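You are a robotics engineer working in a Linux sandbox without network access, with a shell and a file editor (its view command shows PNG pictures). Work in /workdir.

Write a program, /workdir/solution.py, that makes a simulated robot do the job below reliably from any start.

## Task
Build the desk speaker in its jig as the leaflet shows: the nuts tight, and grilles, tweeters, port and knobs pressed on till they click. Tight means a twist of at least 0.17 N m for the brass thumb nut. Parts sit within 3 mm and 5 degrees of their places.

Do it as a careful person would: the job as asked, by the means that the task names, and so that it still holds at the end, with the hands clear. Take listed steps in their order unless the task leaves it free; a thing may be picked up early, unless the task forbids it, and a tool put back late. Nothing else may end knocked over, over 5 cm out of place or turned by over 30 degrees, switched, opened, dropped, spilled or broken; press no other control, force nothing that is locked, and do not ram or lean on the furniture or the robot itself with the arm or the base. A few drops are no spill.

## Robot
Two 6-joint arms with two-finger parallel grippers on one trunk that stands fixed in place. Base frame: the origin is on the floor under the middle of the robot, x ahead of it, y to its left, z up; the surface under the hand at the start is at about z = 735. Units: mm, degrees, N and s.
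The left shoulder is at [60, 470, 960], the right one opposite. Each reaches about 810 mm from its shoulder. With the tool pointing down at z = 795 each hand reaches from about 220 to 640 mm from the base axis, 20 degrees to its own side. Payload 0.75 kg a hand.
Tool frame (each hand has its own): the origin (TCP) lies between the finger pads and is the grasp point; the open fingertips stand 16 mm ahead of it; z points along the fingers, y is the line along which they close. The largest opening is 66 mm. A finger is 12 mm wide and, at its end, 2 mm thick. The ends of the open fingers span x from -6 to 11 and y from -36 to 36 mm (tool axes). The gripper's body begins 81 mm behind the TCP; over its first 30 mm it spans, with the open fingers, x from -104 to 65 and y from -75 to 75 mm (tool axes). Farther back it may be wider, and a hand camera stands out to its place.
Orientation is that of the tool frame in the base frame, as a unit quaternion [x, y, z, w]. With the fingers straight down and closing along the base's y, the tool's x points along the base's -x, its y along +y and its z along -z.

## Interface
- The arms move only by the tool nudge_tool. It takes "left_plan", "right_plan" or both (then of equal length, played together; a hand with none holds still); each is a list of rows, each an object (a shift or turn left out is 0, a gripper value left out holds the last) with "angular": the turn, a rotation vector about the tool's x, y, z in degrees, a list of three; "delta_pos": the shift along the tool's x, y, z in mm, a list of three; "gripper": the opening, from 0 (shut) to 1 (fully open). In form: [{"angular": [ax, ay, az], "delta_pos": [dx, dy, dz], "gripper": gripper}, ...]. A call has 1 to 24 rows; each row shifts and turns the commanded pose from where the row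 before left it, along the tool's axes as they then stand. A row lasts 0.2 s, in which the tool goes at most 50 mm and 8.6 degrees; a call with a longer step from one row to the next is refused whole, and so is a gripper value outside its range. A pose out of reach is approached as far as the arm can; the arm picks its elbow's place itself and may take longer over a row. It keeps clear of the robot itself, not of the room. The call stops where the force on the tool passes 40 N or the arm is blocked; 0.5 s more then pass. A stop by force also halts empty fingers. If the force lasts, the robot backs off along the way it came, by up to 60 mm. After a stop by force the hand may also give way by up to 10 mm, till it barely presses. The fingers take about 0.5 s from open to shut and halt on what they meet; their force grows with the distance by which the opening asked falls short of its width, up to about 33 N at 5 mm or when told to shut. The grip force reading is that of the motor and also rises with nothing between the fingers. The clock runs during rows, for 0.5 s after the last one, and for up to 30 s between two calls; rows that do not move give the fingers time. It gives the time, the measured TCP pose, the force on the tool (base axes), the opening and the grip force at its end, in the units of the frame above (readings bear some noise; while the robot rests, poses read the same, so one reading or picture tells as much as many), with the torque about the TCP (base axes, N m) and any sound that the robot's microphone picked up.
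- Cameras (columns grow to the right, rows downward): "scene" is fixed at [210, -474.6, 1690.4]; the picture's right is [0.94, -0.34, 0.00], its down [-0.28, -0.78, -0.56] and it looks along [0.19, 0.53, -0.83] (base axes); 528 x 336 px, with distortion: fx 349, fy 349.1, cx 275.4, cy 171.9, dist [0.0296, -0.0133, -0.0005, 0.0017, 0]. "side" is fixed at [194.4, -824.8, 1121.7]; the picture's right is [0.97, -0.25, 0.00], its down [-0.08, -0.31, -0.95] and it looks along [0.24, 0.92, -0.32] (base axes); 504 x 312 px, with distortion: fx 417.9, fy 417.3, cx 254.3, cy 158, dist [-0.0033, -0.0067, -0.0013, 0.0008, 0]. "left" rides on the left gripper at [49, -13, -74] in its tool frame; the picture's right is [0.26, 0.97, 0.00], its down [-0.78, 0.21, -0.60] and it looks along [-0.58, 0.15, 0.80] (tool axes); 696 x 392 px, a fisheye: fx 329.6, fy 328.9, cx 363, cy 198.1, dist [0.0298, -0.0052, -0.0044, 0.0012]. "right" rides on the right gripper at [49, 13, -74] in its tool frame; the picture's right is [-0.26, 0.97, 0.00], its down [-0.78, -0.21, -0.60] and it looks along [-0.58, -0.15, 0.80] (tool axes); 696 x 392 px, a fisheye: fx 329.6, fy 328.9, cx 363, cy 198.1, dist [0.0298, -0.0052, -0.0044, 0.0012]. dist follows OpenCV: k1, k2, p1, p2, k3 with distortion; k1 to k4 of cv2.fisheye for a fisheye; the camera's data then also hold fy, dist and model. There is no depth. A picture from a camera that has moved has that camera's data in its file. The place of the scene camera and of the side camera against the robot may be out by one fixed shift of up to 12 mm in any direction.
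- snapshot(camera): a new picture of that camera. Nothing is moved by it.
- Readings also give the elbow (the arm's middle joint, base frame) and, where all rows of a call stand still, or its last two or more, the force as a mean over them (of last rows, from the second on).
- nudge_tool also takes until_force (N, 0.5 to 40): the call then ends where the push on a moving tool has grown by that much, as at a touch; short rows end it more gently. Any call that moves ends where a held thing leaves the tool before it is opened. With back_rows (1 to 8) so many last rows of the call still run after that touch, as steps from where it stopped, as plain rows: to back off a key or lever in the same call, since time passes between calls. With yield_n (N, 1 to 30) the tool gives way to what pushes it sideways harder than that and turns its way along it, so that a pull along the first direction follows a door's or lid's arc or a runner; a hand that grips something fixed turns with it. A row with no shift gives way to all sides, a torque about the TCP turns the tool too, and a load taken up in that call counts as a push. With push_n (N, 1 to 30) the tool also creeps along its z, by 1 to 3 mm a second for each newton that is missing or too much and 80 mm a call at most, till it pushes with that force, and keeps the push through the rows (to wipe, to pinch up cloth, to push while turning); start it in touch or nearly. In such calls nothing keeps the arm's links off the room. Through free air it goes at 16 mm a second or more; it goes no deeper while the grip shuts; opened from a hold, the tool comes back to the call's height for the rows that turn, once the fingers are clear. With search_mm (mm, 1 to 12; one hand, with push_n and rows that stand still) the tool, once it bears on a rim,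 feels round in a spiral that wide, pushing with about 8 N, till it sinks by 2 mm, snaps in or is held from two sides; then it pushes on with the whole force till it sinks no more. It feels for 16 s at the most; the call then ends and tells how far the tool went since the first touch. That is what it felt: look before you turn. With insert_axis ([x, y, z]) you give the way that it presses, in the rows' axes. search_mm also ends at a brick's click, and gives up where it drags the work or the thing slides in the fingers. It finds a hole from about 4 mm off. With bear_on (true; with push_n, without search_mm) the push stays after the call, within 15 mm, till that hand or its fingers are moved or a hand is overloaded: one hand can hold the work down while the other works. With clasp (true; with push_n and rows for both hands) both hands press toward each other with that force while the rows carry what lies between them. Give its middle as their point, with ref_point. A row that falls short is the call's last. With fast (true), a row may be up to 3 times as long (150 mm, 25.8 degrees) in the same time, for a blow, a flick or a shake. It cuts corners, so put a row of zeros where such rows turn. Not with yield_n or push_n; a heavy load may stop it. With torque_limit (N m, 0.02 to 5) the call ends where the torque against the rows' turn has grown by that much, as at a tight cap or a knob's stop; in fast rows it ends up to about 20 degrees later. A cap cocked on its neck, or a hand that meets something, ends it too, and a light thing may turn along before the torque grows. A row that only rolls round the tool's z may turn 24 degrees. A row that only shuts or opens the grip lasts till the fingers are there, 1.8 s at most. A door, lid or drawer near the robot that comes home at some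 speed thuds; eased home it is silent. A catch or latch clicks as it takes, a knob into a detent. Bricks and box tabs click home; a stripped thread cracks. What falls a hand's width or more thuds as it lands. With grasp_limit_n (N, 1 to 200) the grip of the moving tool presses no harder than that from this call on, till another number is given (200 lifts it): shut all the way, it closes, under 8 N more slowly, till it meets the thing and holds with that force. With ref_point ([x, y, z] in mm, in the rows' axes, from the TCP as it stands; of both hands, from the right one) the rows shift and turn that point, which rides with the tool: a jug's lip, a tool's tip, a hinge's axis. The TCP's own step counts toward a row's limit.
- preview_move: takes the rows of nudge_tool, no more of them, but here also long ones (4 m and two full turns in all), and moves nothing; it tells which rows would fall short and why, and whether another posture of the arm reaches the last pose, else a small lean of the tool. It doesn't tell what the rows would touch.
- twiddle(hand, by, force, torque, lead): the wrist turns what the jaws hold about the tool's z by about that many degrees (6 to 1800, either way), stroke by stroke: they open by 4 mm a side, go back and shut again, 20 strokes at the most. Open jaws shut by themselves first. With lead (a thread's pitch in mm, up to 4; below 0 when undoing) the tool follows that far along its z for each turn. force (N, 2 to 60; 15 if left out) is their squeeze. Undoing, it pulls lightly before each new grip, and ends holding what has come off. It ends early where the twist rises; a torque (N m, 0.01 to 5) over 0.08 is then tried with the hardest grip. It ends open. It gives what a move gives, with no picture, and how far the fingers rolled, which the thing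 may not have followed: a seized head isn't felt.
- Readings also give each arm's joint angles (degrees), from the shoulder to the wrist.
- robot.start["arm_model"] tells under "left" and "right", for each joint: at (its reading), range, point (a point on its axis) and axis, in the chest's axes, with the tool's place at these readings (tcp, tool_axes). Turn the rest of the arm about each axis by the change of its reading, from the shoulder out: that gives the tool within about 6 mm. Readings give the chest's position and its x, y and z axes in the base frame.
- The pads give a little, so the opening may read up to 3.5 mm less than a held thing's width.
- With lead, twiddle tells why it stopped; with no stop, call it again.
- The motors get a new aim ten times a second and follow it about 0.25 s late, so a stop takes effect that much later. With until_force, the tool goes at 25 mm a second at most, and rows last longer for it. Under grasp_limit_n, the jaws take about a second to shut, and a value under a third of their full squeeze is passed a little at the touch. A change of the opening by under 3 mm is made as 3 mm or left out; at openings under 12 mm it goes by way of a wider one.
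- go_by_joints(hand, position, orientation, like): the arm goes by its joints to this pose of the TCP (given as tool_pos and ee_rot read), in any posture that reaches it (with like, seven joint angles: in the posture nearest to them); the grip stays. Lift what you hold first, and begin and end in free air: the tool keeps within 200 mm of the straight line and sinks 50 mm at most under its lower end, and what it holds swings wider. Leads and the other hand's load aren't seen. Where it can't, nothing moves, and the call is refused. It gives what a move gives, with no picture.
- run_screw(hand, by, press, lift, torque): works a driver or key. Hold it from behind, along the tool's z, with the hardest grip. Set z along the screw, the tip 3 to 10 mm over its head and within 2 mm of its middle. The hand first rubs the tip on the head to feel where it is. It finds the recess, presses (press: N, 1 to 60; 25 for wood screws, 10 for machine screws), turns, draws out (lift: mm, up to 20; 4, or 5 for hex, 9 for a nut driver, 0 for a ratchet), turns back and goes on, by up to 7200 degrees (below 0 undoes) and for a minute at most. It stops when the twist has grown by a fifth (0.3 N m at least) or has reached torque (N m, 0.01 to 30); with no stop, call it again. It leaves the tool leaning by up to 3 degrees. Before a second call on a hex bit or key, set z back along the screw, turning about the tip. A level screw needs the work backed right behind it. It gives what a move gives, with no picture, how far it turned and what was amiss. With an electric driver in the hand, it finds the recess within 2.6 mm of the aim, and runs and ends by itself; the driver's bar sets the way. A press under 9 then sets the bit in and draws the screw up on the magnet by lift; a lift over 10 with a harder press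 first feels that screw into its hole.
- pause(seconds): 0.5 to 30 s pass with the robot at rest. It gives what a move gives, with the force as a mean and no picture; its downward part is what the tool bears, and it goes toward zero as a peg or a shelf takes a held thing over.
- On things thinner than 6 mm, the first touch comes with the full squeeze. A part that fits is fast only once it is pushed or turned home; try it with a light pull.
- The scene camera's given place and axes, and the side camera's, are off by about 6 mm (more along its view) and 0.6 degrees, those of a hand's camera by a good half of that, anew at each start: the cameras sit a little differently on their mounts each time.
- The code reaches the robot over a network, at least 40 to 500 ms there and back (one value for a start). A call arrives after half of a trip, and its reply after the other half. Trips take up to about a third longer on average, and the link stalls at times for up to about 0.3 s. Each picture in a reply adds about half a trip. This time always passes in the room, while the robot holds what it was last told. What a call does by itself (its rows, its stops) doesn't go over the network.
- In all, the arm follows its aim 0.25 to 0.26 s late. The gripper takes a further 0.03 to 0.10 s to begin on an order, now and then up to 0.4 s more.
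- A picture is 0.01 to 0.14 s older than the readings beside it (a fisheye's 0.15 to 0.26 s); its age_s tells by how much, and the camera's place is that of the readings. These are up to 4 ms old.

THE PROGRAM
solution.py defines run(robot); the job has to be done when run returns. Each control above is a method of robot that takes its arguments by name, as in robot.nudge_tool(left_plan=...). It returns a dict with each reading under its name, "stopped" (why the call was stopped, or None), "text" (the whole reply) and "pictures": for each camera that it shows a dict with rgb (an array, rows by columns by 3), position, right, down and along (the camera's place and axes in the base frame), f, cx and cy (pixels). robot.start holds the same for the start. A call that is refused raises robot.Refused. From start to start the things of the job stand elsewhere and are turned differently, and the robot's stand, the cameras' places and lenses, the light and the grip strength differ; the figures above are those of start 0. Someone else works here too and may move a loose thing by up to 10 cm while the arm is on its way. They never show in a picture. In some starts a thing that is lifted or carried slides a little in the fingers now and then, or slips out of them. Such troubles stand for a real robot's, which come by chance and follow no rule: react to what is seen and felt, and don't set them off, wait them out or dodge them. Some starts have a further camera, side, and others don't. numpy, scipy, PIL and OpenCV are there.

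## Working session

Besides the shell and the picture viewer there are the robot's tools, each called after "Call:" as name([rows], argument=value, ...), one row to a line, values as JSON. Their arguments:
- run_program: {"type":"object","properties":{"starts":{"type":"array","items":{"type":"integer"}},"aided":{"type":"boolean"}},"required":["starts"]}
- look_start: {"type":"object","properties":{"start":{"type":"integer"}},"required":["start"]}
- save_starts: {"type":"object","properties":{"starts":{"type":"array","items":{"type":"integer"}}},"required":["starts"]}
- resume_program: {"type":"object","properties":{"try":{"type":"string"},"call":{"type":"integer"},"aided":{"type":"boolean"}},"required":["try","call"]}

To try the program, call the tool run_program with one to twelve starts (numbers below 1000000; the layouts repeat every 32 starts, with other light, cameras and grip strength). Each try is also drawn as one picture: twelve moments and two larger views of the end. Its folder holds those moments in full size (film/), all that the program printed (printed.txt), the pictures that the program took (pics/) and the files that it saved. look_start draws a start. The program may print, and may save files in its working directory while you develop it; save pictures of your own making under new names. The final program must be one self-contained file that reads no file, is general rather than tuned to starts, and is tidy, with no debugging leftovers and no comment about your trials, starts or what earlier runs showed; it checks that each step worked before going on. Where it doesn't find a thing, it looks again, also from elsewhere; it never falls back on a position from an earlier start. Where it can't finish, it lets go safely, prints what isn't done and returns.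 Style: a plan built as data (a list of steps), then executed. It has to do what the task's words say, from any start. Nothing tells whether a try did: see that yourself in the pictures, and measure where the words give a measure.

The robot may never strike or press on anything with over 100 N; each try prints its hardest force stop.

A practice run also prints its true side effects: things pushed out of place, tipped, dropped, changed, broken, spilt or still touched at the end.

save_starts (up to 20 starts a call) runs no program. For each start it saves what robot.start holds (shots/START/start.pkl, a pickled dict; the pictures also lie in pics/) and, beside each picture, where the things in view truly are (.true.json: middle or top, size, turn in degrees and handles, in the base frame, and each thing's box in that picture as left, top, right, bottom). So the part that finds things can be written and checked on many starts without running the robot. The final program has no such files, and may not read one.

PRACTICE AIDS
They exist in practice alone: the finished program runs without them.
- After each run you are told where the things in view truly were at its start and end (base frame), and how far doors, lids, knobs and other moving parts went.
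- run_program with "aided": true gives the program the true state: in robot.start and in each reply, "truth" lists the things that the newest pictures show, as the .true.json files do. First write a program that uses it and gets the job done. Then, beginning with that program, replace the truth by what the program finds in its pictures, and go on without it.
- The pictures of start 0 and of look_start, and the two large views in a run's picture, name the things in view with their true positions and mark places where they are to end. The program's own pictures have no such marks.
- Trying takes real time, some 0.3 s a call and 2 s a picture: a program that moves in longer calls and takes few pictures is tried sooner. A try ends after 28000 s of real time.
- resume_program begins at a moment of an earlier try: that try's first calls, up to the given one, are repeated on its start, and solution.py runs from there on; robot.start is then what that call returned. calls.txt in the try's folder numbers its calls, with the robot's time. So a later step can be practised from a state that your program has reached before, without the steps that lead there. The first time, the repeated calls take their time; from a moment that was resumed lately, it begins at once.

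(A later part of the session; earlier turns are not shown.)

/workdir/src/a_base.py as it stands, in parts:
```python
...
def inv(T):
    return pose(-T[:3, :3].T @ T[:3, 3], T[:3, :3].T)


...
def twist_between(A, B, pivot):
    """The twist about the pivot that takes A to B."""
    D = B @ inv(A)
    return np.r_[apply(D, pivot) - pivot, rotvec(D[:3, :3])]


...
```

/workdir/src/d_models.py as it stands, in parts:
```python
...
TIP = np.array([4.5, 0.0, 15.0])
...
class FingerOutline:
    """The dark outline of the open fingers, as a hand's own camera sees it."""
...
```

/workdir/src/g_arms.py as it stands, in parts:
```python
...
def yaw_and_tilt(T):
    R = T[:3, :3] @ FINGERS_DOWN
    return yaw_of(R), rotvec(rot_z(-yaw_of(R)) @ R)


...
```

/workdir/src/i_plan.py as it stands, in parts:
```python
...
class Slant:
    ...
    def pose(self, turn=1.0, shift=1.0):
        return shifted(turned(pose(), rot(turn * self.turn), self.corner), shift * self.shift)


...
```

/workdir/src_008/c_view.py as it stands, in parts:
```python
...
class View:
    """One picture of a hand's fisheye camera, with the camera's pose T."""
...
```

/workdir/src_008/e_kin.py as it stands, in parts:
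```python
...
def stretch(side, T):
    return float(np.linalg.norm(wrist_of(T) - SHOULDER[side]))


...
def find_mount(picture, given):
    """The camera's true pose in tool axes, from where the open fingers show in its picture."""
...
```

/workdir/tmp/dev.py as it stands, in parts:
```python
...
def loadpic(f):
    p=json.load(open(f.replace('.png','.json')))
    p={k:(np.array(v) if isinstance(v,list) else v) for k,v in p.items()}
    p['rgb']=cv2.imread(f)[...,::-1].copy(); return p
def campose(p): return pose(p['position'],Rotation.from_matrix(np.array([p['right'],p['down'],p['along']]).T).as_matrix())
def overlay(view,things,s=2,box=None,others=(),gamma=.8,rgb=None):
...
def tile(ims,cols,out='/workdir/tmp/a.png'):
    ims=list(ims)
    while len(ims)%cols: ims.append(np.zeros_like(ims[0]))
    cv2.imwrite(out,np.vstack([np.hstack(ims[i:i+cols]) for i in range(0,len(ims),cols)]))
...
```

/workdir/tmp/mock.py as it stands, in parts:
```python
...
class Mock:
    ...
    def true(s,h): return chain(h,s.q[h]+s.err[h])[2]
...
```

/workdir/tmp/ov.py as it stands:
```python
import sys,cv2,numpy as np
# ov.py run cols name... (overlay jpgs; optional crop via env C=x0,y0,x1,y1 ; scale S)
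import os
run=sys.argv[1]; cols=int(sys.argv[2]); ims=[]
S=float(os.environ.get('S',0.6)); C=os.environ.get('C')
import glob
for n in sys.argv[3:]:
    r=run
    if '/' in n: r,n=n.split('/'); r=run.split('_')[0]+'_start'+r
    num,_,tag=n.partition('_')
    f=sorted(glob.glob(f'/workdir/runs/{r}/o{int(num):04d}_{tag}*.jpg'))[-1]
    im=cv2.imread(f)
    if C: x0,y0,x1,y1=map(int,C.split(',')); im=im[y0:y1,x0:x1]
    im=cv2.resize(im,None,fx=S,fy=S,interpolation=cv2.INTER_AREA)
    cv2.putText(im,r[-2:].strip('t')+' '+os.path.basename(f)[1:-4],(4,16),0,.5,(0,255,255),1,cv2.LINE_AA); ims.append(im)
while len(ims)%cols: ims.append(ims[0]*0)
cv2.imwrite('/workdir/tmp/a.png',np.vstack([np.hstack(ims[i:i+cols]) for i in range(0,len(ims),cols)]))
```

View /workdir/tmp/a.png

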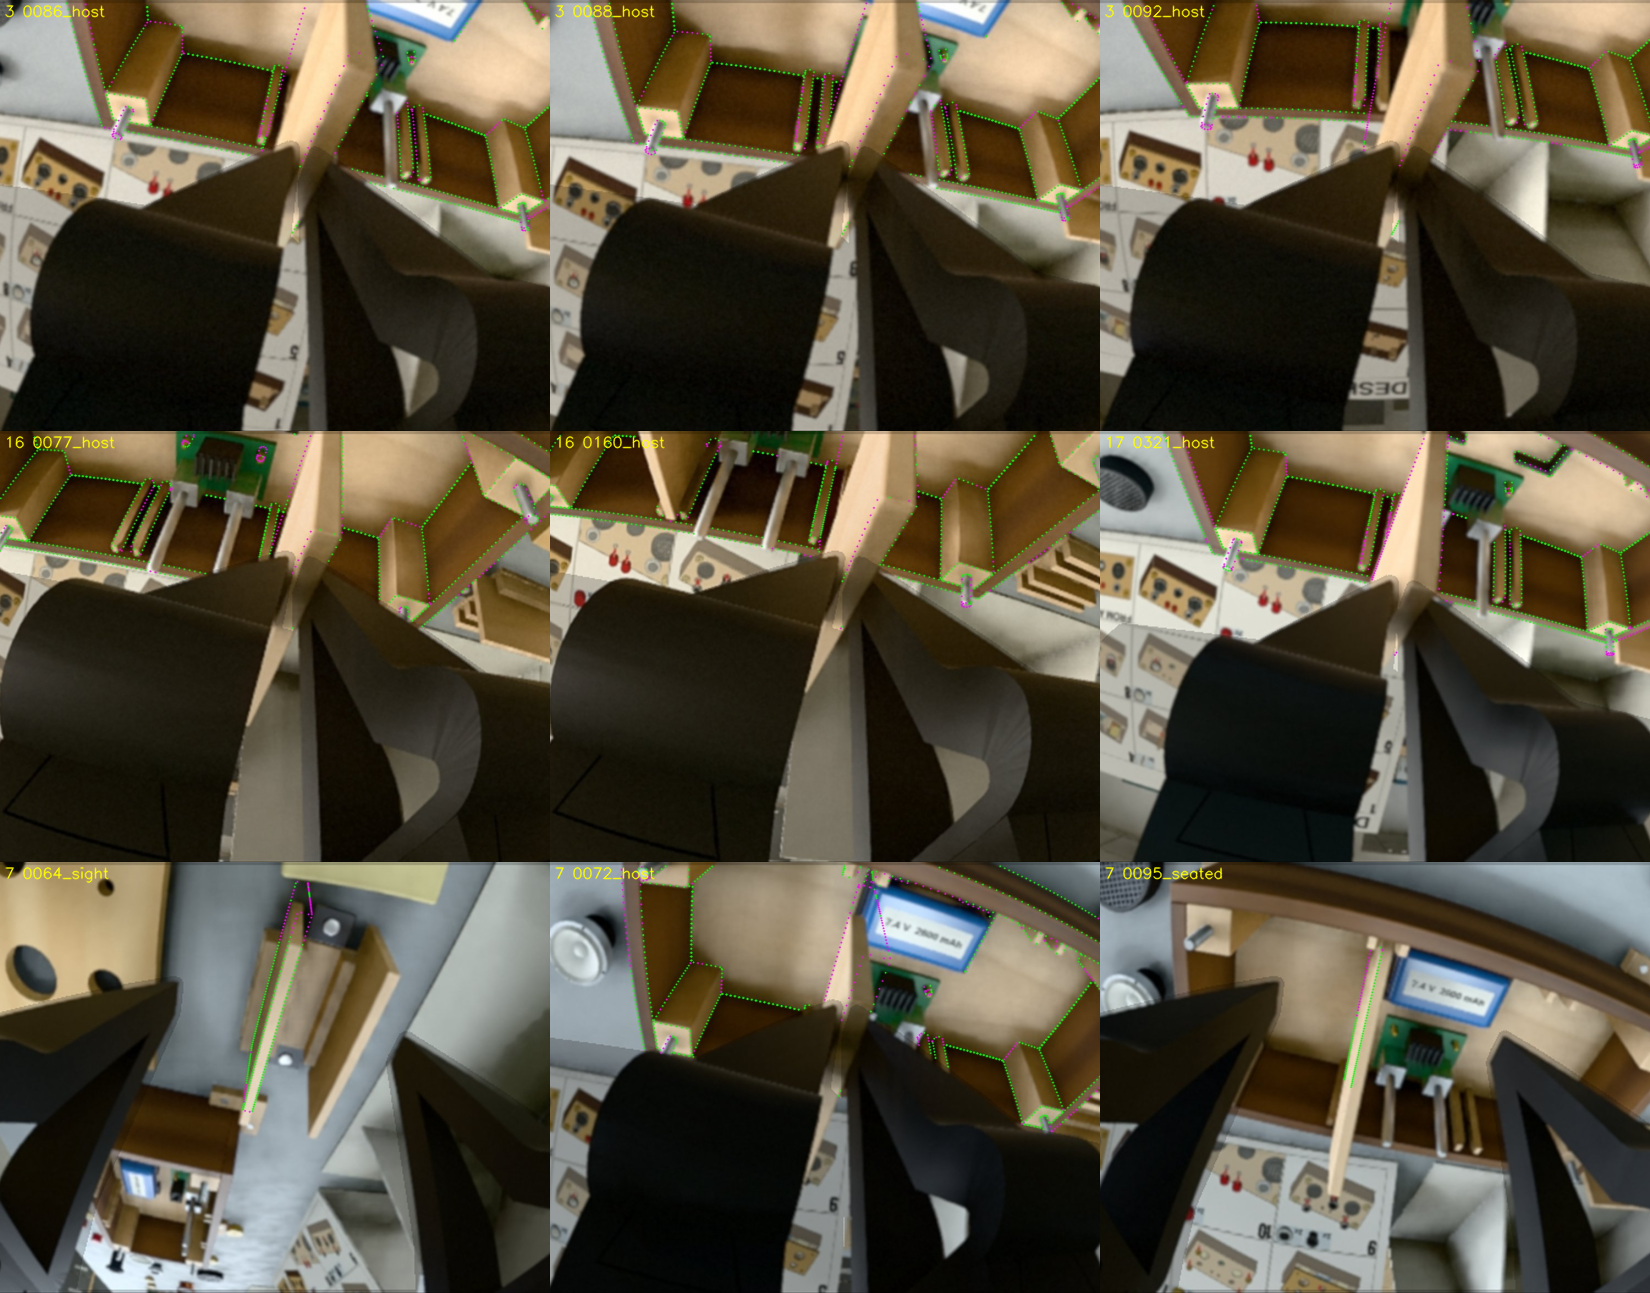

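```bash
cd /workdir; S=0.4 python3 tmp/ov.py 013_start16 3 243 246 249 252 3/148 3/278 3/281 3/284 3/287; ls runs/013_start16/pics | tail -30 | tr '\n' ' '
```

```text
303_left.json 303_left.png 305_left.json 305_left.png 313_left.json 313_left.png 316_left.json 316_left.png 319_left.json 319_left.png 322_left.json 322_left.png 326_left.json 326_left.png 328_left.json 328_left.png 336_left.json 336_left.png 345_right.json 345_right.png 353_right.json 353_right.png 366_right.json 366_right.png 369_left.json 369_left.png 378_left.json 378_left.png 392_left.json 392_left.png 
```

View /workdir/tmp/a.png

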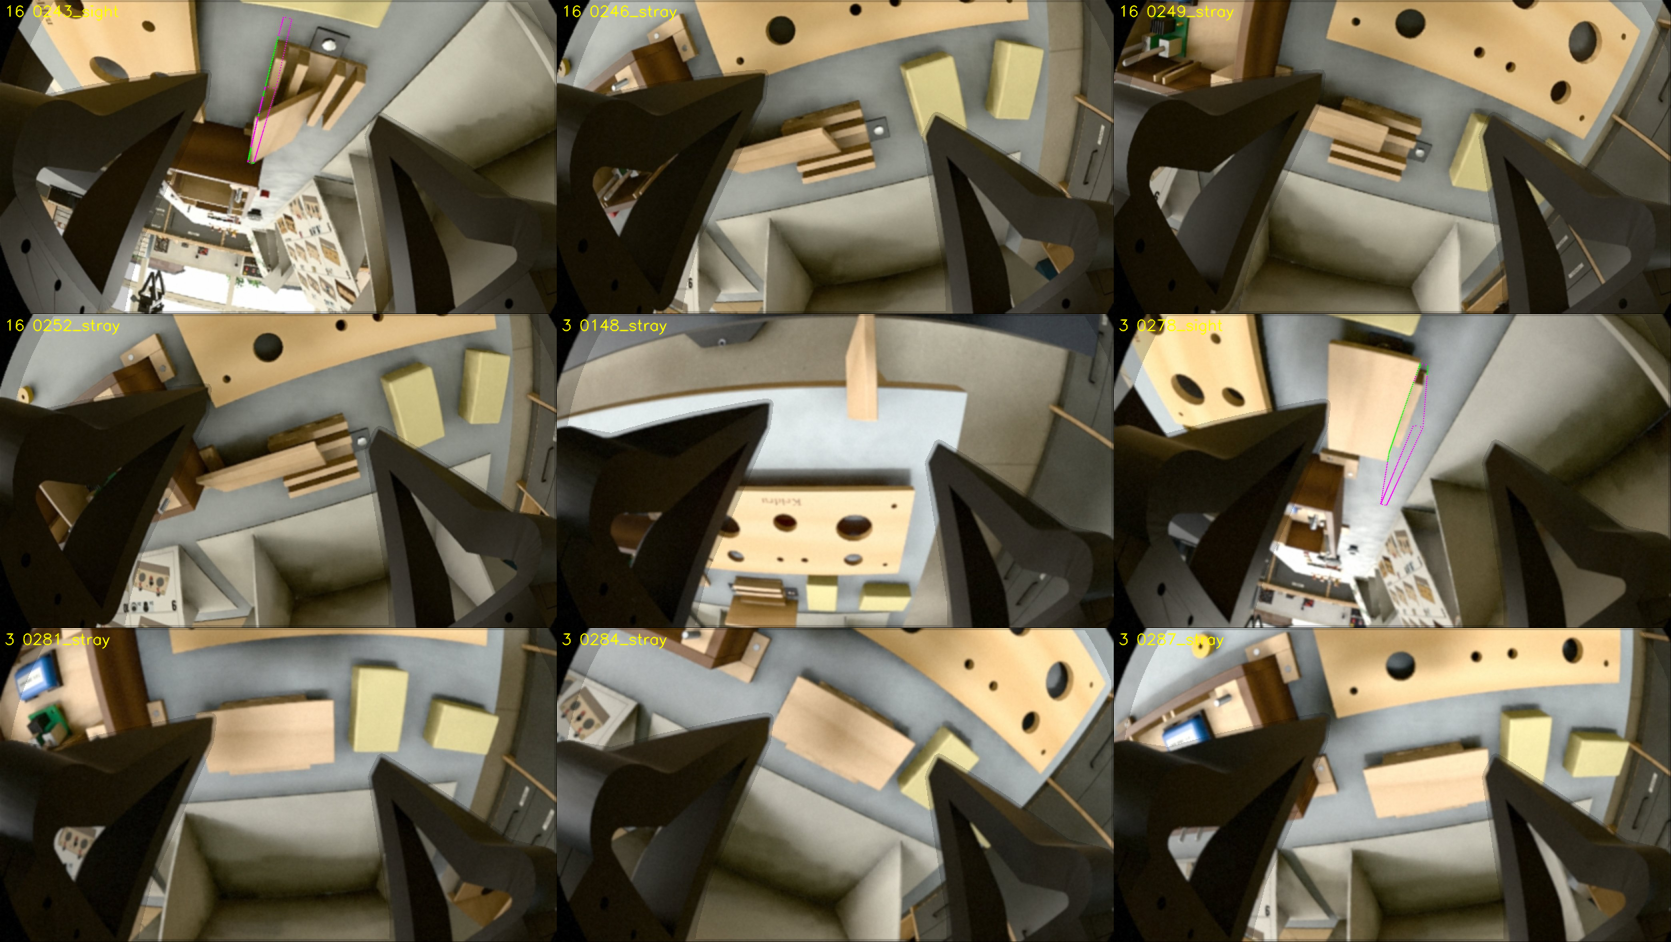

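```bash
cd /workdir; S=1.2 C=560,0,960,400 python3 tmp/ov.py 013_start16 4 77 3/88 17/321 0/69 16/103 0/98_seated 16/92_seated 16/120_seated; grep -E "^(77|103) .*(held)" runs/013_start16/trace.txt | cut -c1-170;  python3 - <<'E'
import json,glob
t=json.load(open(glob.glob('/workdir/shots/16/pics/*left.true.json')[0]))
for x in (t if isinstance(t,list) else t.get('things',t)):
    if any(k in str(x) for k in('divider','battery','pad')): print(x)
E
```

```text
77 178s held divider 0.47 30 [0.99 -0.93 0.90 0.86 0.61 1.15] 0.57 [5.94 -0.55 1.67 2.75 10.5 -3.87]
103 228s held divider 0.71 52 [-4.13 0.24 0.37 -0.28 -2.05 0.73] 0.77 [-4.85 -0.78 9.48 -0.80 -0.49 0.92]
{'name': 'battery pack', 'centre': [357.0, 44.0, 744.0], 'size': [66.0, 37.0, 19.0], 'yaw': -6.0, 'tilt': 0, 'foot_top_z': [735.0, 754.0], 'box': [364, 10, 433, 93]}
{'name': 'ply divider', 'centre': [548.0, 185.0, 770.0], 'size': [121.0, 6.0, 60.0], 'yaw': -90.0, 'tilt': 0, 'foot_top_z': [740.0, 800.0], 'box': [408, 223, 482, 277]}
{'name': 'damping pad', 'centre': [544.0, 387.0, 749.0], 'size': [46.0, 78.0, 28.0], 'yaw': -104.0, 'tilt': 0, 'foot_top_z': [735.0, 763.0], 'box': [539, 256, 568, 286]}
{'name': 'ply divider', 'centre': [592.0, 185.0, 770.0], 'size': [121.0, 6.0, 60.0], 'yaw': -90.0, 'tilt': 0, 'foot_top_z': [740.0, 800.0], 'box': [396, 247, 487, 303]}
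{'name': 'damping pad', 'centre': [545.0, 297.0, 749.0], 'size': [46.0, 78.0, 28.0], 'yaw': -84.0, 'tilt': 0, 'foot_top_z': [735.0, 763.0], 'box': [515, 226, 544, 267]}
```

View /workdir/tmp/a.png

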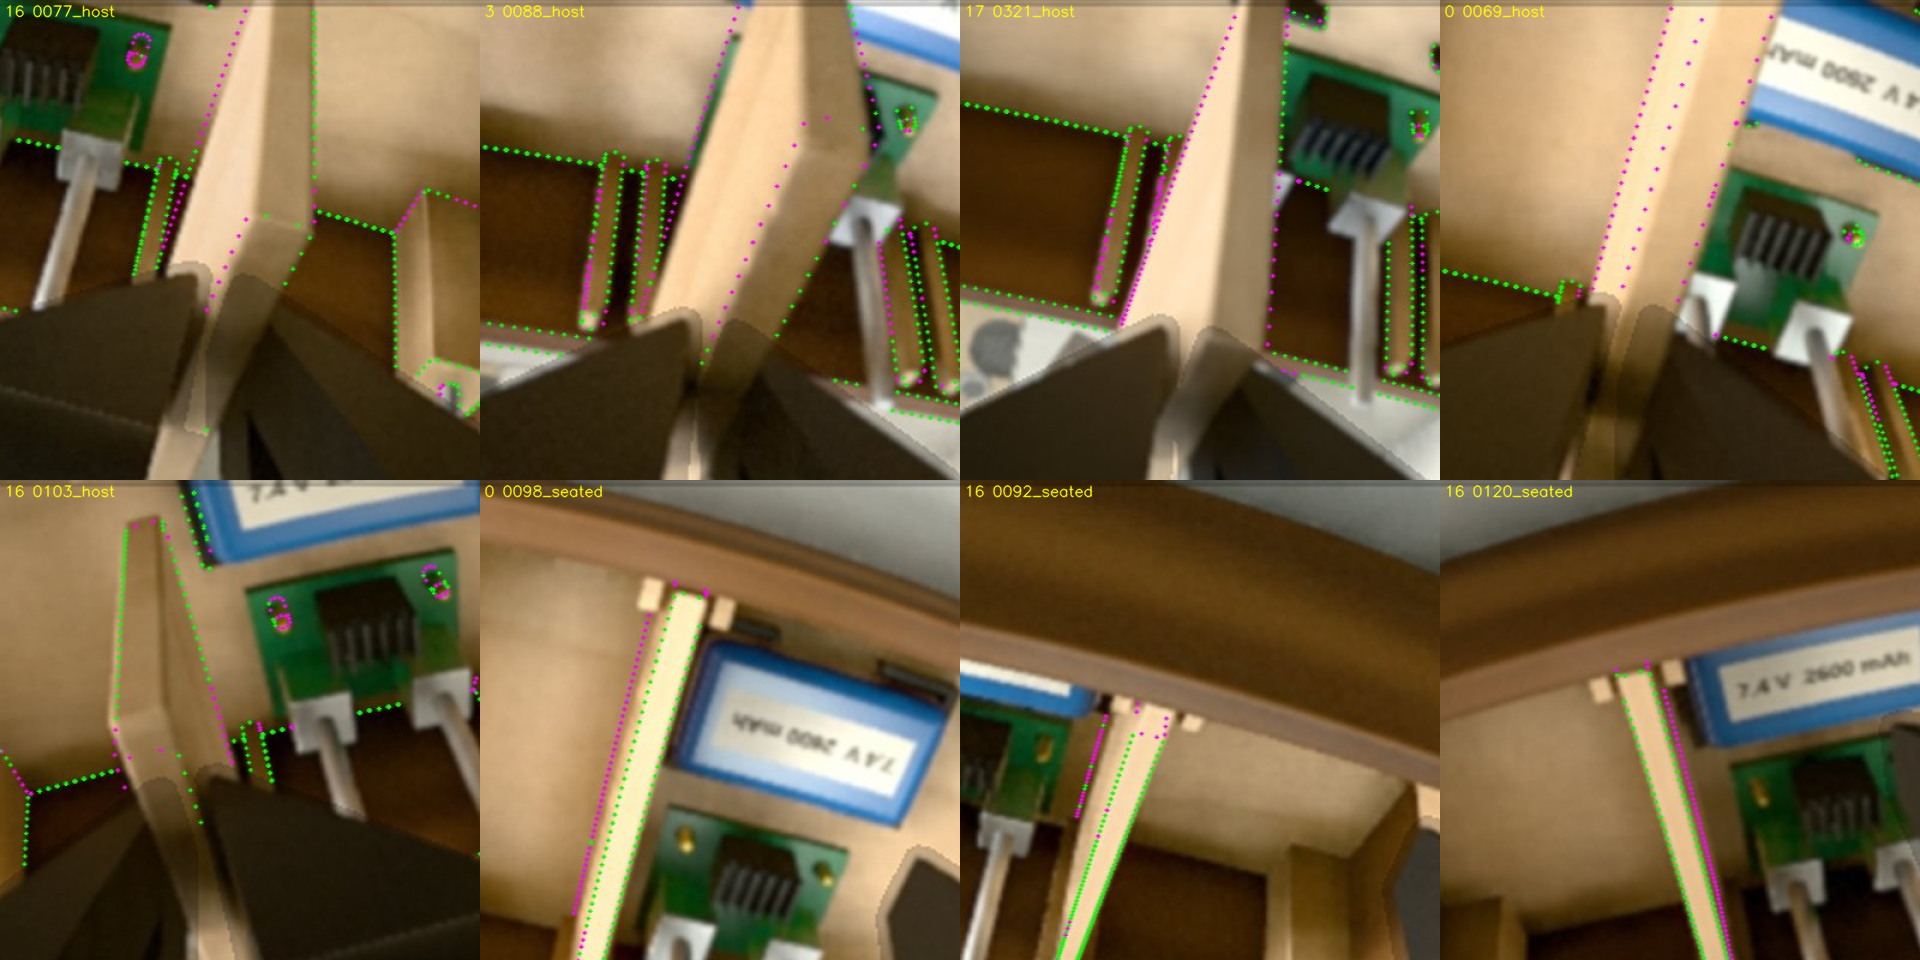

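```bash
cd /workdir; cat > tmp/q3.py <<'E'
exec(open('/workdir/tmp/dev.py').read())
L=pickle.load(open('/workdir/runs/013_start3/log.pkl','rb'))
n=0
for i,c in enumerate(L):
    n+='name' in c
    if i in (205,228,277,279,281,283) or (n in(140,141) and 'name' in c):
        r=c['reply'];T=pose(r['left_tool_pos'],Rotation.from_quat(r['left_ee_rot']).as_matrix())
        print(i,n,r['left_joint angles'],round(stretch('left',T),1),r['left_tool_pos'],yaw_and_tilt(T)[1].round(),' '.join(l for l in r['text'].split('\n') if 'reach' in l)[60:250])
E
python3 tmp/q3.py; for s in 12 9 24; do echo == $s; python3 tmp/ct.py 013_start$s | cut -c1-1100; done
```

```text
161 140 [36.8, 22.3, 0.0, 105.3, -23.9, 5.3, 3.6] 413.0 [508.2, 144.1, 897.8] [ 18. -44.   0.] w 8 (row 8: the arm can't take that pose from this posture; short by 7.0 mm and 2.0 degrees)
162 141 [36.8, 22.2, 0.0, 105.3, -21.2, 5.2, 0.8] 412.8 [507.5, 143.4, 898.0] [ 18. -44.   0.] 
205 175 [54.1, 65.5, 0.0, 20.0, -13.3, 86.5, 58.4] 604.0 [462.7, -9.2, 861.5] [  0. -16.   0.] 
228 198 [53.1, 68.0, 0.0, 19.3, -13.1, 85.0, 59.6] 604.2 [471.9, -4.4, 838.7] [ -0. -15.  -0.] 
277 243 [53.9, 68.2, 0.0, 18.8, -13.0, 84.6, 58.2] 604.5 [466.5, -12.4, 839.2] [ -0. -16.  -0.] 
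279 245 [53.9, 67.6, 0.0, 20.3, -13.0, 83.8, 56.8] 604.0 [466.6, -11.7, 837.8] [  0. -16.  -0.] 
281 247 [54.0, 68.2, 0.0, 18.8, -12.8, 84.4, 57.9] 604.3 [465.7, -13.4, 838.8] [ -0. -15.  -0.] 
283 249 [53.8, 67.7, 0.0, 20.1, -12.9, 84.2, 59.3] 604.0 [466.8, -9.9, 837.8] [ -0. -15.   0.] 
== 12
 |18 lacking []|
18 30s baffle 8.4 lay_in left 16 0 [420.4 355.5 755.0] -90.6 [487.7 26.5 804.0] -90.5 sight(q0.90 7.2 -4.8 0.2 -0.2) shut30.7 held(0.96 -0.9 3.7 1.9 0.1 -0.3 1.2) L L f21/20 f16/16 f11/12 f8/8 f3/5 f0/3 seat(q0.83 3.2 -6.7 0.9 0 -0.1 -0.2) |40 TROUBLE baffle it sits askew|
40 100s baffle 2.3 lay_in left 16 0 [490.9 19.8 804.9] -90.7 [487.7 26.5 804.0] -90.5 sight(q0.86 0.1 0.1 0.4 -0.1) shut31.0 held(0.55 0.6 0.2 -2.6 -0.9 0.2 -0.1) L held(0.94 -1.1 3.3 1.8 0.6 -0.4 1.9) L L f22/23 f19/20 f15/18 s15 f11/10 f5/9 s6 f2/4 f-1/2 seat(q0.84 4.0 -8.2 1.2 0 -0.1 0.1) |68 TROUBLE baffle it sits askew|
68 141s baffle 2.3 lay_in left 16 0 [491.7 18.3 805.2] -90.4 [487.7 26.5 804.0] -90.5 sight(q0.87 0.2 0.4 0.1 -0.1) shut31.6 held(0.60 0.8 0.7 -2.5 -0.2 -4.3 1.7) L held(0.94 -1.1 3.0 1.6 0.2 1.1 1.3) L L f21/22 f17/19 f15/18 s15 f11/11 f6/9 s6 f2/3 f-1/1 f-2/1 seat(q0.84 3.5 -6.8 0.7 0.1 0 0.1) |97 TROUBLE baffle it sits askew|
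97 184s baffle 2.3 lay_in left 16 0 [491.2 19.7 804.7] -90.4 [487.7 26.5 804.0] -90.5 sight(q0.87 0.4 -0.7 0.5 -0.1) shut31.6 held(0.94 -1.0 3.3 -0.3 -0.4 -0.3 2.3) L L f22/23 f19/19 f15/16 f11/12 f7/9 f5/8 s5 f1/3 seat(q0.83 4.3 -7.3 1.2 0 -0.1 0) |122 TROUBLE baffle it sits askew|
122 222s nut 9.3 set_down right 0 0 [549.1 -347.4 735.0] 15.0 [297.7 40.0 735.0] 60.0 sight(q0.91 5.8 -0.2 -3.1 0) sight(q0.60 0.5 -0.1 -0.9 0) shut23.9 held(0.73 -0.1 -3.0 -1.1 0.1 -0.5 -0.1) f4/3 f-1/-1 f-4/-1
138 253s nut 4.3 screw_on left 0 240 [297.9 40.1 735.0] -60.0 [538.8 146.0 813.0] 89.4 sight(q0.93 4.0 -6.7 -1.9 0) sight(q0.82 0.8 -0.4 -0.9 0) shut22.3 held(0.72 1.2 2.9 -1.0 -0.8 0.3 -0.1) f22/23 f18/18 f14/13 f8/8 f4/4 f-1/2 |161 TROUBLE nut the cabinet does not show|
161 300s nut 4.3 screw_on left 0 240 [302.3 33.4 733.3] -60.0 [538.8 146.0 813.0] 89.4 sight(q0.93 0.8 -1.9 -0.3 0) sight(q0.78 0.1 0.2 0.3 0) shut22.3 held(0.74 0.5 2.9 -1.3 -0.9 0.1 0) f20/21 f17/16 f11/11 f6/7 f2/2 f-3/2 |183 TROUBLE nut the cabinet does not show|
183 341s nut 4.3 screw_on left 0 240 [303.3 31.7 733.3] -60.0 [538.8 146.0 813.0] 89.4 sight(q0.93 -0.9 -0.3 -0.2 0) sight(q0.78 0.8 -0.2 0 0) shut22.3 held(0.61 0.6 2.8 -1.1 -0.9 -0.1 0.1) f20/21 f17/16 f12/12 f7/8 f3/3 f-1/2 |205 TROUBLE nut the cabinet does not show|
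205 381s nut 3.2 screw_on right 0 240 [303.2 31.2 733.2] 74.9 [436.5 -93.0 813.0] 164.4 sight(q0.85 -3.9 6.2 1.3 0) sight(q0.60 0 0.2 -0.8 0) shut22.3 held(0.57 -0.8 -3.1 0.7 0.2 0 0.1) f17/18 f14/13 f8/8 f4/4 f-1/-1 f-4/-1 |226 TROUBLE nut the cabinet does not show|
226 423s nut 3.2 screw_on right 0 240 [299.3 37.8 733.5] 59.9 [436.5 -93.0 813.0] 164.4 sight(q0.50 -2.4 -2.6 3.3 0) sight(q0.55 0.1 -0.5 0.3 0) shut23.2 held(0.64 -1.1 -3.1 2.4 0 0 0.1) f19/19 f14/14 f9/9 f4/4 f-0/-2 f-4/-2 |246 TROUBLE nut the cabinet does not show|
246 458s nut 3.2 screw_on right 0 240 [297.4 35.1 735.6] 59.9 [436.5 -93.0 813.0] 164.4 sight(q0.48 -1.6 -0.7 2.2 0) sight(q0.51 0.3 -0.1 -1.3 0) shut23.2 held(0.66 -2.4 -3.2 2.8 -0.7 -1.9 0) f21/21 f16/17 f12/14 f10/8 f3/2 f-2/-2 f-4/-3 |268 TROUBLE nut the cabinet does not show|
268 496s nut 3.2 screw_on right 0 240 [296.2 34.3 736.1] 59.9 [436.5 -93.0 813.0] 164.4 sight(q0.48 -2.6 -1.8 1.8 0) sight(q0.47 0.8 -0.2 -1.5 0) shut22.3 held(0.61 -0.6 -2.9 2.8 2.8 -17.2 0.5) f18/15 f10/10 f6/6 f1/0 f-4/0 |288 TROUBLE nut the cabinet does not show|
== 9
 |18 lacking []|
18 36s baffle 6.3 lay_in left 0 0 [414.7 406.2 755.0] -90.2 [483.2 78.3 804.0] -90.2 sight(q0.90 -0.4 2.6 1.4 0) shut30.7 held(0.78 -0.2 1.2 -0.8 0.6 0.9 2.2) L L f21/23 f19/19 f14/16 f11/12 f7/9 f4/4 f-1/4 seat(q0.83 0.2 2.0 1.1 0.2 -0.3 0.1)
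41 116s nut 3.4 screw_on left 0 225 [356.2 59.1 735.0] -15.0 [433.8 198.5 813.0] 74.7 sight(q0.88 -0.2 2.1 0.8 0) sight(q0.58 0 0.1 -0.2 0) shut23.8 L L f10/11 f7/7 f2/7 s7 |59 first stroke 225 [0.2 1.2 5.9 -0.5 0.3 135.3] 0.0| |60 pulled 1.2| seat(q0.58 -0.3 0.7 -0.4 1.3 0.3 0) st(6.2 0.04) seat(q0.60 0.3 1.4 -1.6 0.2 0.1 0) st(5.1 0.07) seat(q0.59 0.4 1.8 -1.6 1.6 0.4 0) st(4.0 0.08) seat(q0.61 0.3 1.7 -1.0 0.7 -0.4 0) t2/0.07 t4/0.06 t10/-0.01 t18/-0.00 t26/0.04 t34/0.01 t42/0.05 t50/-0.03 t58/0.04 t66/-0.00 t74/0.04 t82/0.04 t90/0.07 t98/0.04 t106/0.01 t114/0.04 t122/-0.01 t130/0.00 t138/0.06 t146/0.08 t154/0.03 t162/0.04 t170/0.06 t178/0.04 t186/0.01 t194/0.05 t202/0.02 t210/-0.01 t218/0.09 seat(q0.60 0.4 1.5 -0.6 1.0 0.3 0) t2/-0.01 t4/0.07 t10/0.01 t18/0.04 t26/0.01 t34/0.01 t42/0.03 t50/0.04 t58/0.05 t66/0.05 t74/0.02 t82/-0.00 t90/0.07 t98/0.03 t106/0.02 t114/0.05 t122/0.03 t130/0.08 t138/0.02 t146/0.06 t154/0.05 t162/0.09 t170/0.08 t178/-0.01 t186/0.05 t194/0.07 t202/0.07 t210/0.06 t218/0.05 seat(q0.65 0 1.0 -0.3 1.3 -0.1 0) t2/-0.03 t4/0.05 t10/0.04 t18/0.02 t26/-0.01 t34/
262 463s nut 11.0 screw_on right 32 90 [357.1 -149.2 735.0] -30.0 [532.7 -42.0 813.0] 89.7 sight(q0.86 -1.4 -1.8 -0.5 0) sight(q0.85 -0.7 0.3 0.7 0) shut22.4 L L L f9/7 f3/6 s6 |283 first stroke 90 [-0.6 1.1 5.1 0.4 0.5 -90.6] -0.1| |284 pulled 0.5| seat(q0.80 -0.3 0.6 1.1 0.1 -0.1 0) st(6.2 -0.01) seat(q0.75 -0.3 0.7 0 0.3 0.1 0) st(6.2 -0.01) seat(q0.77 -0.3 0.7 -0.2 0.3 0 0) st(6.0 -0.03) seat(q0.78 -0.3 0.4 -0.2 0 0 0) st(5.9 -0.03) seat(q0.80 -0.3 0.4 -0.3 0.2 -0.1 0) st(5.7 -0.01) seat(q0.77 -0.3 0.4 -0.3 0.1 0.1 0) st(5.5 -0.00) seat(q0.78 -0.3 0.1 -0.2 -0.1 0.2 0) st(5.3 -0.04) seat(q0.74 -0.3 0.5 -0.5 0.2 -0.1 0) st(5.0 -0.00) seat(q0.74 -0.2 0.6 -0.5 0.1 0.1 0) st(4.6 -0.06) seat(q0.76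 -0.3 0.4 -0.2 0.1 0.1 0) st(4.4 0.02) seat(q0.73 -0.2 0.4 -0.3 0.2 0.1 0) st(4.2 -0.02) seat(q0.70 -0.3 0.1 -0.2 0 -0.2 0) st(4.0 0.01) seat(q0.66 -0.3 0.1 -0.3 0 0.2 0) st(3.8 -0.02) seat(q0.70 -0.3 0 -0.3 0 0 0) st(3.6 -0.03) seat(q0.67 -0.2 0.2 -0.5 0.1 -0.1 0) st(3.3 -0.03) seat(q0.65 -0.3 0 -0.3 -0.1 -0.1 0) st(3.1 -0.04) seat(q0.67 -0.3 0.1 -0.3 0.1 0 0) st(2.9 -0.03) seat(q0.65 -0.3 0.
== 24
 |18 lacking []|
18 31s baffle 7.0 lay_in left 0 0 [463.5 448.4 755.0] -90.6 [530.7 125.1 804.0] -90.5 sight(q0.93 -1.0 6.3 -0.5 0.1) shut29.6 L L f21/24 f16/18 f14/16 f11/14 s12 f7/9 f5/6 f1/2 f-2/1 seat(q0.88 -0.3 -1.3 0.5 -0.1 -0.1 0.4)
45 110s nut 4.4 screw_on left 0 240 [352.9 294.9 735.0] -30.0 [481.9 245.6 813.0] 89.4 sight(q0.84 -1.4 0.1 1.2 0) sight(q0.00 -0.2 0 -0.1 0) |49 LOST nut it is not where it was| |52 look for nut [351.7 294.9 735.7] False [604.4 495.8 735.0]| |55 look for nut [351.7 294.9 735.7] True [330.7 202.1 734.5]|
55 127s nut 4.0 screw_on left 0 240 [330.7 202.1 734.5] -45.0 [481.9 245.6 813.0] 89.4 sight(q0.92 -0.9 -0.2 1.3 0) sight(q0.63 -0.4 0.6 0.4 0) shut22.2 L L f10/11 f6/7 f2/7 s7 s7 s7 s7 s7 |78 first stroke 240 [0.7 0.7 5.8 0.6 0.5 120.3] -0.0| seat(q0.45 -0.3 0.5 0.3 1.4 0.1 0) st(6.1 0.01) seat(q0.47 -0.6 0.2 0 1.2 1.6 0) st(6.1 0.01) seat(q0.45 -0.4 0.2 -0.7 0.9 1.1 0) st(5.6 0.00) seat(q0.45 -0.5 0.3 -0.9 0.6 1.8 0) st(4.9 0.08) seat(q0.46 -0.6 0.2 -0.6 0.1 -0.5 0) t2/0.04 t4/0.01 t10/0.02 t18/0.01 t26/0.01 t34/0.06 t42/0.06 t50/0.01 t58/0.03 t66/-0.00 t74/0.04 t82/0.07 t90/0.02 t98/0.05 t106/0.02 t114/0.07 t122/-0.01 t130/0.02 t138/0.07 t146/0.02 t154/0.07 t162/-0.01 t170/0.02 t178/0.08 t186/0.04 t194/0.02 t202/0.05 t210/0.04 t218/0.11 t226/0.01 t234/0.08 seat(q0.44 -0.3 0.7 -1.4 1.7 0.9 0) t2/0.05 t4/0.04 t10/0.02 t18/0.02 t26/0.06 t34/0.07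 t42/0.00 t50/0.06 t58/0.04 t66/0.00 t74/0.02 t82/0.08 t90/0.05 t98/0.00 t106/0.03 t114/0.00 t122/0.01 t130/-0.01 t138/0.07 t146/-0.01 t154/0.01 t162/0.06 t170/0.06 t178/0.02 t186/0.02 t194/0.02 t202/0.09 t210/0.02 t218/0.06 t226/0.02 t234/0.0
272 426s nut 19.8 screw_on left 40 45 [363.1 -138.2 735.0] -90.0 [579.5 4.6 813.0] -15.5 sight(q0.57 0.9 -4.6 1.5 0) sight(q0.53 -0.2 1.1 0.8 0) shut22.2 L L f10/10 f6/6 f2/6 s6 s6 s6 s6 s6 |296 first stroke 45 [0.5 1.5 5.5 0.7 -0.2 -45.6] -0.1| seat(q0.72 -0.2 0.8 1.3 -0.2 0.2 0) st(6.5 -0.04) seat(q0.73 -0.3 0.8 0.2 0 0.3 0) st(6.6 -0.02) seat(q0.72 -0.4 0.8 0 0.1 0.2 0) st(6.6 -0.05) seat(q0.73 -0.1 0.8 -0.2 -0.1 0.1 0) st(6.5 -0.03) seat(q0.72 -0.9 0.9 0.1 0 0.3 0) st(6.5 -0.05) seat(q0.72 -0.2 0.8 -0.4 -0.1 0.3 0) st(6.3 -0.05) seat(q0.69 -0.9 0.9 0 0 0.4 0) st(6.3 -0.05) seat(q0.65 -0.1 0.8 -0.4 0 0 0) st(6.0 -0.12) seat(q0.71 -1.1 0.9 0.1 0.1 0.4 0) st(6.1 -0.04) seat(q0.67 -0.3 0.8 -0.4 0.2 0.2 0) st(5.8 -0.04) seat(q0.66 -0.7 0.8 -0.1 -0.2 0.3 0) st(5.7 -0.02) seat(q0.69 -0.7 0.9 -0.1 0.2 0.2 0) st(5.7 -0.04) seat(q0.70 -1.0 1.0 0 0 0.3 0) st(5.7 -0.03) seat(q0.67 -0.8 0.8 -0.3 0.1 0.3 0) st(5.5 -0.02) seat(q0.66 -0.2 0.7 -0.4 -0.1 0.1 0) st(5.2 -0.02) seat(q0.65 -0.2 0.7 -0.3 -0.1 0.2 0) st(5.0 -0.09) seat(q0.65 -0.8 0.9 0 -0.1 0.5 0) st(5.0 -0.02) seat(q0.64 -0.3 0.8 -0.3 
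```

```bash
cd /workdir; for s in 9 24; do grep -E "tighten|LEG nut" runs/013_start$s/trace.txt | grep -B14 -A0 "LEG nut" | tail -n +2 | head -34 | cut -c1-120 | sed -E 's/(-?[0-9]+\.[0-9])[0-9] /\1 /4g'; grep SAID runs/013_start$s/trace.txt | grep -v go_by | cut -c1-200 | head -5; done; grep -E "overtighten" runs/013_start24/trace.txt | cut -c1-120;  grep -E "mount|calibrat|cabinet " runs/013_start12/trace.txt | cut -c1-200 | head -14; tail -n 3 runs/013_start9/printed.txt | cut -c1-300
```

```text
--
245 434s tighten 82.50 0.01 [0.49 -0.2 0.7 0.2 -0.4 -82.3] 22.30
246 435s tighten 90.50 0.04 [0.75 -0.6 0.7 0.1 -0.3 -90.2] 22.30
247 436s tighten 98.50 0.07 [0.40 -0.5 0.4 0.1 -0.3 -98.2] 22.30
248 438s tighten 106.50 0.05 [0.41 -0.5 0.5 0.2 -0.4 -106.4] 22.30
249 439s tighten 114.50 -0.00 [0.35 -0.5 0.5 0.2 -0.4 -114.4] 22.30
250 440s tighten 122.50 0.05 [0.08 -0.8 0.6 0.2 -0.5 -122.3] 22.30
251 442s tighten 130.50 0.04 [0.15 -0.8 0.5 0.2 -0.5 -130.2] 22.30
252 443s tighten 138.50 0.09 [0.21 -0.8 0.5 0.3 -0.5 -138.5] 22.30
253 444s tighten 146.50 0.07 [0.34 -0.8 0.5 0.4 -0.5 -145.9] 22.30
254 446s tighten 154.50 0.05 [0.35 -0.5 0.4 0.2 -0.5 -154.2] 22.30
255 447s tighten 162.50 0.14 [0.20 -0.7 0.4 0.2 -0.5 -161.5] 22.30
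256 448s tighten 170.50 0.24 [0.47 -0.6 0.4 0.3 -0.4 -169.1] 22.30
257 450s tighten 174.85 0.26 [0.56 -0.7 0.3 0.3 -0.7 -173.2] 22.30
258 451s tighten 182.85 0.36 [0.38 -0.9 0.4 -0.2 0.8 179.7] 22.30
262 463s LEG nut 11.03 screw_on right 32 90 [357.1 -149.2 735.0] -30.00 [532.7 -42.0 813.0] 89.73
55 127s LEG nut 4.07 screw_on left 0 240 [330.7 202.1 734.5] -45.00 [481.9 245.6 813.0] 89.42
--
255 399s overtighten 179.12 0.36 [1.39 1.2 1.0 -0.3 -1.1 -176.7] 22.20
256 400s overtighten 182.12 0.45 [1.52 1.1 1.1 -0.2 -0.8 -179.4] 22.60
257 401s overtighten 185.12 0.44 [1.45 1.2 1.1 0.4 0.7 178.2] 22.60
258 402s overtighten 188.12 0.48 [1.54 1.1 1.0 0.5 0.9 175.3] 22.60
259 403s overtighten 191.12 0.49 [1.33 1.3 1.2 0.4 1.0 172.2] 22.60
260 404s overtighten 194.12 0.42 [1.52 1.4 1.1 0.4 1.0 168.6] 22.90
261 406s overtighten 197.12 0.37 [1.54 1.5 0.9 0.4 0.9 165.6] 23.30
262 407s overtighten 200.12 0.34 [1.58 1.5 0.8 0.5 0.7 162.0] 23.70
263 408s overtighten 203.12 0.33 [1.74 1.9 0.5 0.1 0.7 159.3] 23.70
264 409s overtighten 206.12 0.25 [1.67 1.5 0.6 0.6 0.7 155.5] 23.70
265 410s overtighten 209.12 0.23 [1.51 1.3 0.4 0.6 0.6 152.7] 23.70
266 411s overtighten 212.12 0.19 [1.64 1.5 0.5 0.4 0.5 149.3] 23.70
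267 412s overtighten 215.12 0.09 [1.46 1.0 0.5 0.4 0.6 145.7] 23.70
268 413s overtighten 218.12 0.09 [1.39 0.9 0.8 0.2 0.6 142.8] 23.70
272 426s LEG nut 19.85 screw_on left 40 45 [363.1 -138.2 735.0] -90.00 [579.5 4.63 813.0] -15.58
255 399s overtighten 179.12 0.36 [1.39 1.22 1.04 -0.39 -1.15 -176.7] 22.20
256 400s overtighten 182.12 0.45 [1.52 1.17 1.14 -0.25 -0.87 -179.4] 22.60
257 401s overtighten 185.12 0.44 [1.45 1.20 1.15 0.46 0.79 178.2] 22.60
258 402s overtighten 188.12 0.48 [1.54 1.13 1.04 0.58 0.99 175.3] 22.60
259 403s overtighten 191.12 0.49 [1.33 1.32 1.21 0.48 1.02 172.2] 22.60
260 404s overtighten 194.12 0.42 [1.52 1.46 1.10 0.42 1.01 168.6] 22.90
261 406s overtighten 197.12 0.37 [1.54 1.52 0.90 0.47 0.93 165.6] 23.30
262 407s overtighten 200.12 0.34 [1.58 1.56 0.81 0.53 0.76 162.0] 23.70
263 408s overtighten 203.12 0.33 [1.74 1.99 0.55 0.15 0.70 159.3] 23.70
264 409s overtighten 206.12 0.25 [1.67 1.52 0.62 0.62 0.70 155.5] 23.70
265 410s overtighten 209.12 0.23 [1.51 1.31 0.49 0.62 0.66 152.7] 23.70
266 411s overtighten 212.12 0.19 [1.64 1.52 0.53 0.40 0.58 149.3] 23.70
267 412s overtighten 215.12 0.09 [1.46 1.05 0.52 0.45 0.68 145.7] 23.70
268 413s overtighten 218.12 0.09 [1.39 0.98 0.81 0.28 0.65 142.8] 23.70
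0 0s mount left 0.82 [4.64 2.18 -2.00 -0.32 0.06 1.07]
1 1s mount right 0.82 [-4.15 1.52 -0.19 -0.09 -0.26 -0.70]
12 14s cabinet 0.89 771
18 30s calibrate right 0.79 677 [-1.67 -9.15 -6.92 2.35 1.97 0.43]
18 30s calibrate left 0.81 695 [6.92 -9.57 1.13 -0.04 0.05 0.35]
18 30s calibrate left 0.89 779 [-0.89 1.74 -0.93 -0.18 -0.17 -0.14]
18 30s calibrate right 0.86 665 [-6.01 -6.76 -0.61 -0.37 -0.39 0.16]
18 30s calibrate left 0.84 519 [-1.43 1.55 -0.62 -0.39 -0.20 0.04]
18 30s calibrate right 0.70 133 [0.24 0.59 -3.60 0.30 -0.41 0.09]
18 30s calibrate left 0.89 507 [-0.29 2.72 -0.43 -0.22 0.01 0.15]
18 30s calibrate right 0.85 35 [1.88 0.52 0.92 0.18 -0.90 0.73]
18 30s calibration [0.77 0.18 -1.72 -2.40 -0.89 1.67 -0.04 0.04 -0.11 0.04 -0.16 0.06 0.53 0.89 -2.13 -2.69 0.85 1.50 -0.08 0.02 -0.08 -0.19 0.10 0.01 487.7 26.5 -0.55]
161 300s TROUBLE nut the cabinet does not show
183 341s TROUBLE nut the cabinet does not show
RuntimeError: time limit

robot 801 s, real 1782 s, 401 calls
```

```bash
cd /workdir; cat > tmp/q4.py <<'E'
exec(open('/workdir/tmp/dev.py').read())
ims=[]
for run,s in (('013_start12','left'),('013_start12','right'),('013_start9','left')):
    L=pickle.load(open(f'/workdir/runs/{run}/log.pkl','rb')); st=L[0]['start']
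    p=loadpic(f'/workdir/runs/{run}/pics/000_{s}.png')
    T=pose(st[s+'_tool_pos'],Rotation.from_quat(st[s+'_ee_rot']).as_matrix()); given=inv(T)@campose(p)
    m,share=find_mount(p,given); print(run,s,share,twist_between(given,m,TIP),st[s+'_width'],p['f'])
    v=View(p,m); ims.append(overlay(v,[(FingerOutline(66),pose())],1.2,(130,80,640,392),gamma=.5))
def ov(run,n): 
    im=cv2.imread(sorted(glob.glob(f'/workdir/runs/{run}/o{n:04d}*'))[0])[160:784,260:1280]; return cv2.resize(im,ims[0].shape[1::-1],interpolation=cv2.INTER_AREA)
print([f[-18:] for f in sorted(glob.glob('/workdir/runs/013_start12/o0*'))][:26])
ims+=[ov('013_start12',n) for n in (29,40,144)]
tile(ims,3)
E
python3 tmp/q4.py; grep -E "^(2[0-9]|3[01]|14[0-9]|12[0-9]|13[0-3]) .*(held|host|down|shut|line)" runs/013_start12/trace.txt | cut -c1-150
```

```text
013_start12 left 0.8181818181818182 [ 4.64  2.18 -2.   -0.32  0.06  1.07] 66.0 329.6
013_start12 right 0.8181818181818182 [-4.15  1.52 -0.19 -0.09 -0.26 -0.7 ] 66.0 329.6
013_start9 left 0.9431818181818182 [ 0.8  -1.38 -0.94  0.12  0.14 -0.31] 66.0 329.6
['12/o0021_sight.jpg', 't12/o0029_host.jpg', 't12/o0031_host.jpg', '2/o0040_seated.jpg', '12/o0042_sight.jpg', 't12/o0050_host.jpg', 't12/o0052_host.jpg', 't12/o0054_host.jpg', '2/o0068_seated.jpg', '12/o0070_sight.jpg', 't12/o0078_host.jpg', 't12/o0080_host.jpg', 't12/o0082_host.jpg', '2/o0097_seated.jpg', '12/o0099_sight.jpg', 't12/o0107_host.jpg', 't12/o0109_host.jpg', '2/o0122_seated.jpg', '12/o0125_sight.jpg', '12/o0127_sight.jpg', '12/o0141_sight.jpg', '12/o0143_sight.jpg', 't12/o0150_host.jpg', '12/o0163_sight.jpg', '12/o0165_sight.jpg', 't12/o0172_host.jpg']
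23 73s down [0.56 -0.80 0.10]
24 74s shut 30.70 31.60 [0.75 -1.27 0.23]
29 82s held baffle 0.64 115 [-0.28 0.97 0.36 -0.27 0.08 -0.04] 0.96 [-0.86 3.68 1.95 0.11 -0.31 1.25]
29 82s host 0.90 206 [2.76 -5.04 -0.21 -0.29 -0.38 -0.16]
29 82s line up [-44.6 -2.62 -1.09 0.08 0.05 0.97]
31 85s held baffle 0.95 181 [-0.06 0.04 -0.04 -0.02 -0.00 -0.03] 0.96 [-0.05 0.04 -0.03 -0.02 -0.00 -0.03]
31 85s host 0.84 31 [3.56 -0.00 -0.07 0.01 -0.09 0.81]
31 85s line up [-2.57 -0.63 0.81 0.05 0.06 -0.15]
122 222s LEG nut 9.30 set_down right 0 0 [549.1 -347.4 735.0] 15.00 [297.7 40.0 735.0] 60.00
128 235s down [-0.49 -0.23 -3.20]
129 236s shut 23.90 31.70 [-0.58 2.91 -2.97]
144 268s down [0.80 -0.51 -2.93]
145 268s shut 22.30 31.40 [-1.06 2.46 -2.96]Traceback (most recent call last):
  File "/workdir/tmp/q4.py", line 12, in <module>
    ims+=[ov('013_start12',n) for n in (29,40,144)]
          ~~^^^^^^^^^^^^^^^^^
  File "/workdir/tmp/q4.py", line 10, in ov
    im=cv2.imread(sorted(glob.glob(f'/workdir/runs/{run}/o{n:04d}*'))[0])[160:784,260:1280]; return cv2.resize(im,ims[0].shape[1::-1],interpolation=cv2.INTER_AREA)
                  ~~~~~~~~~~~~~~~~~~~~~~~~~~~~~~~~~~~~~~~~~~~~~~~~~~~^^^
IndexError: list index out of range
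```

```bash
cd /workdir; sed -i 's/(29,40,144)/(29,40,150)/' tmp/q4.py; python3 tmp/q4.py >/dev/null
```

```text
(no output)
```

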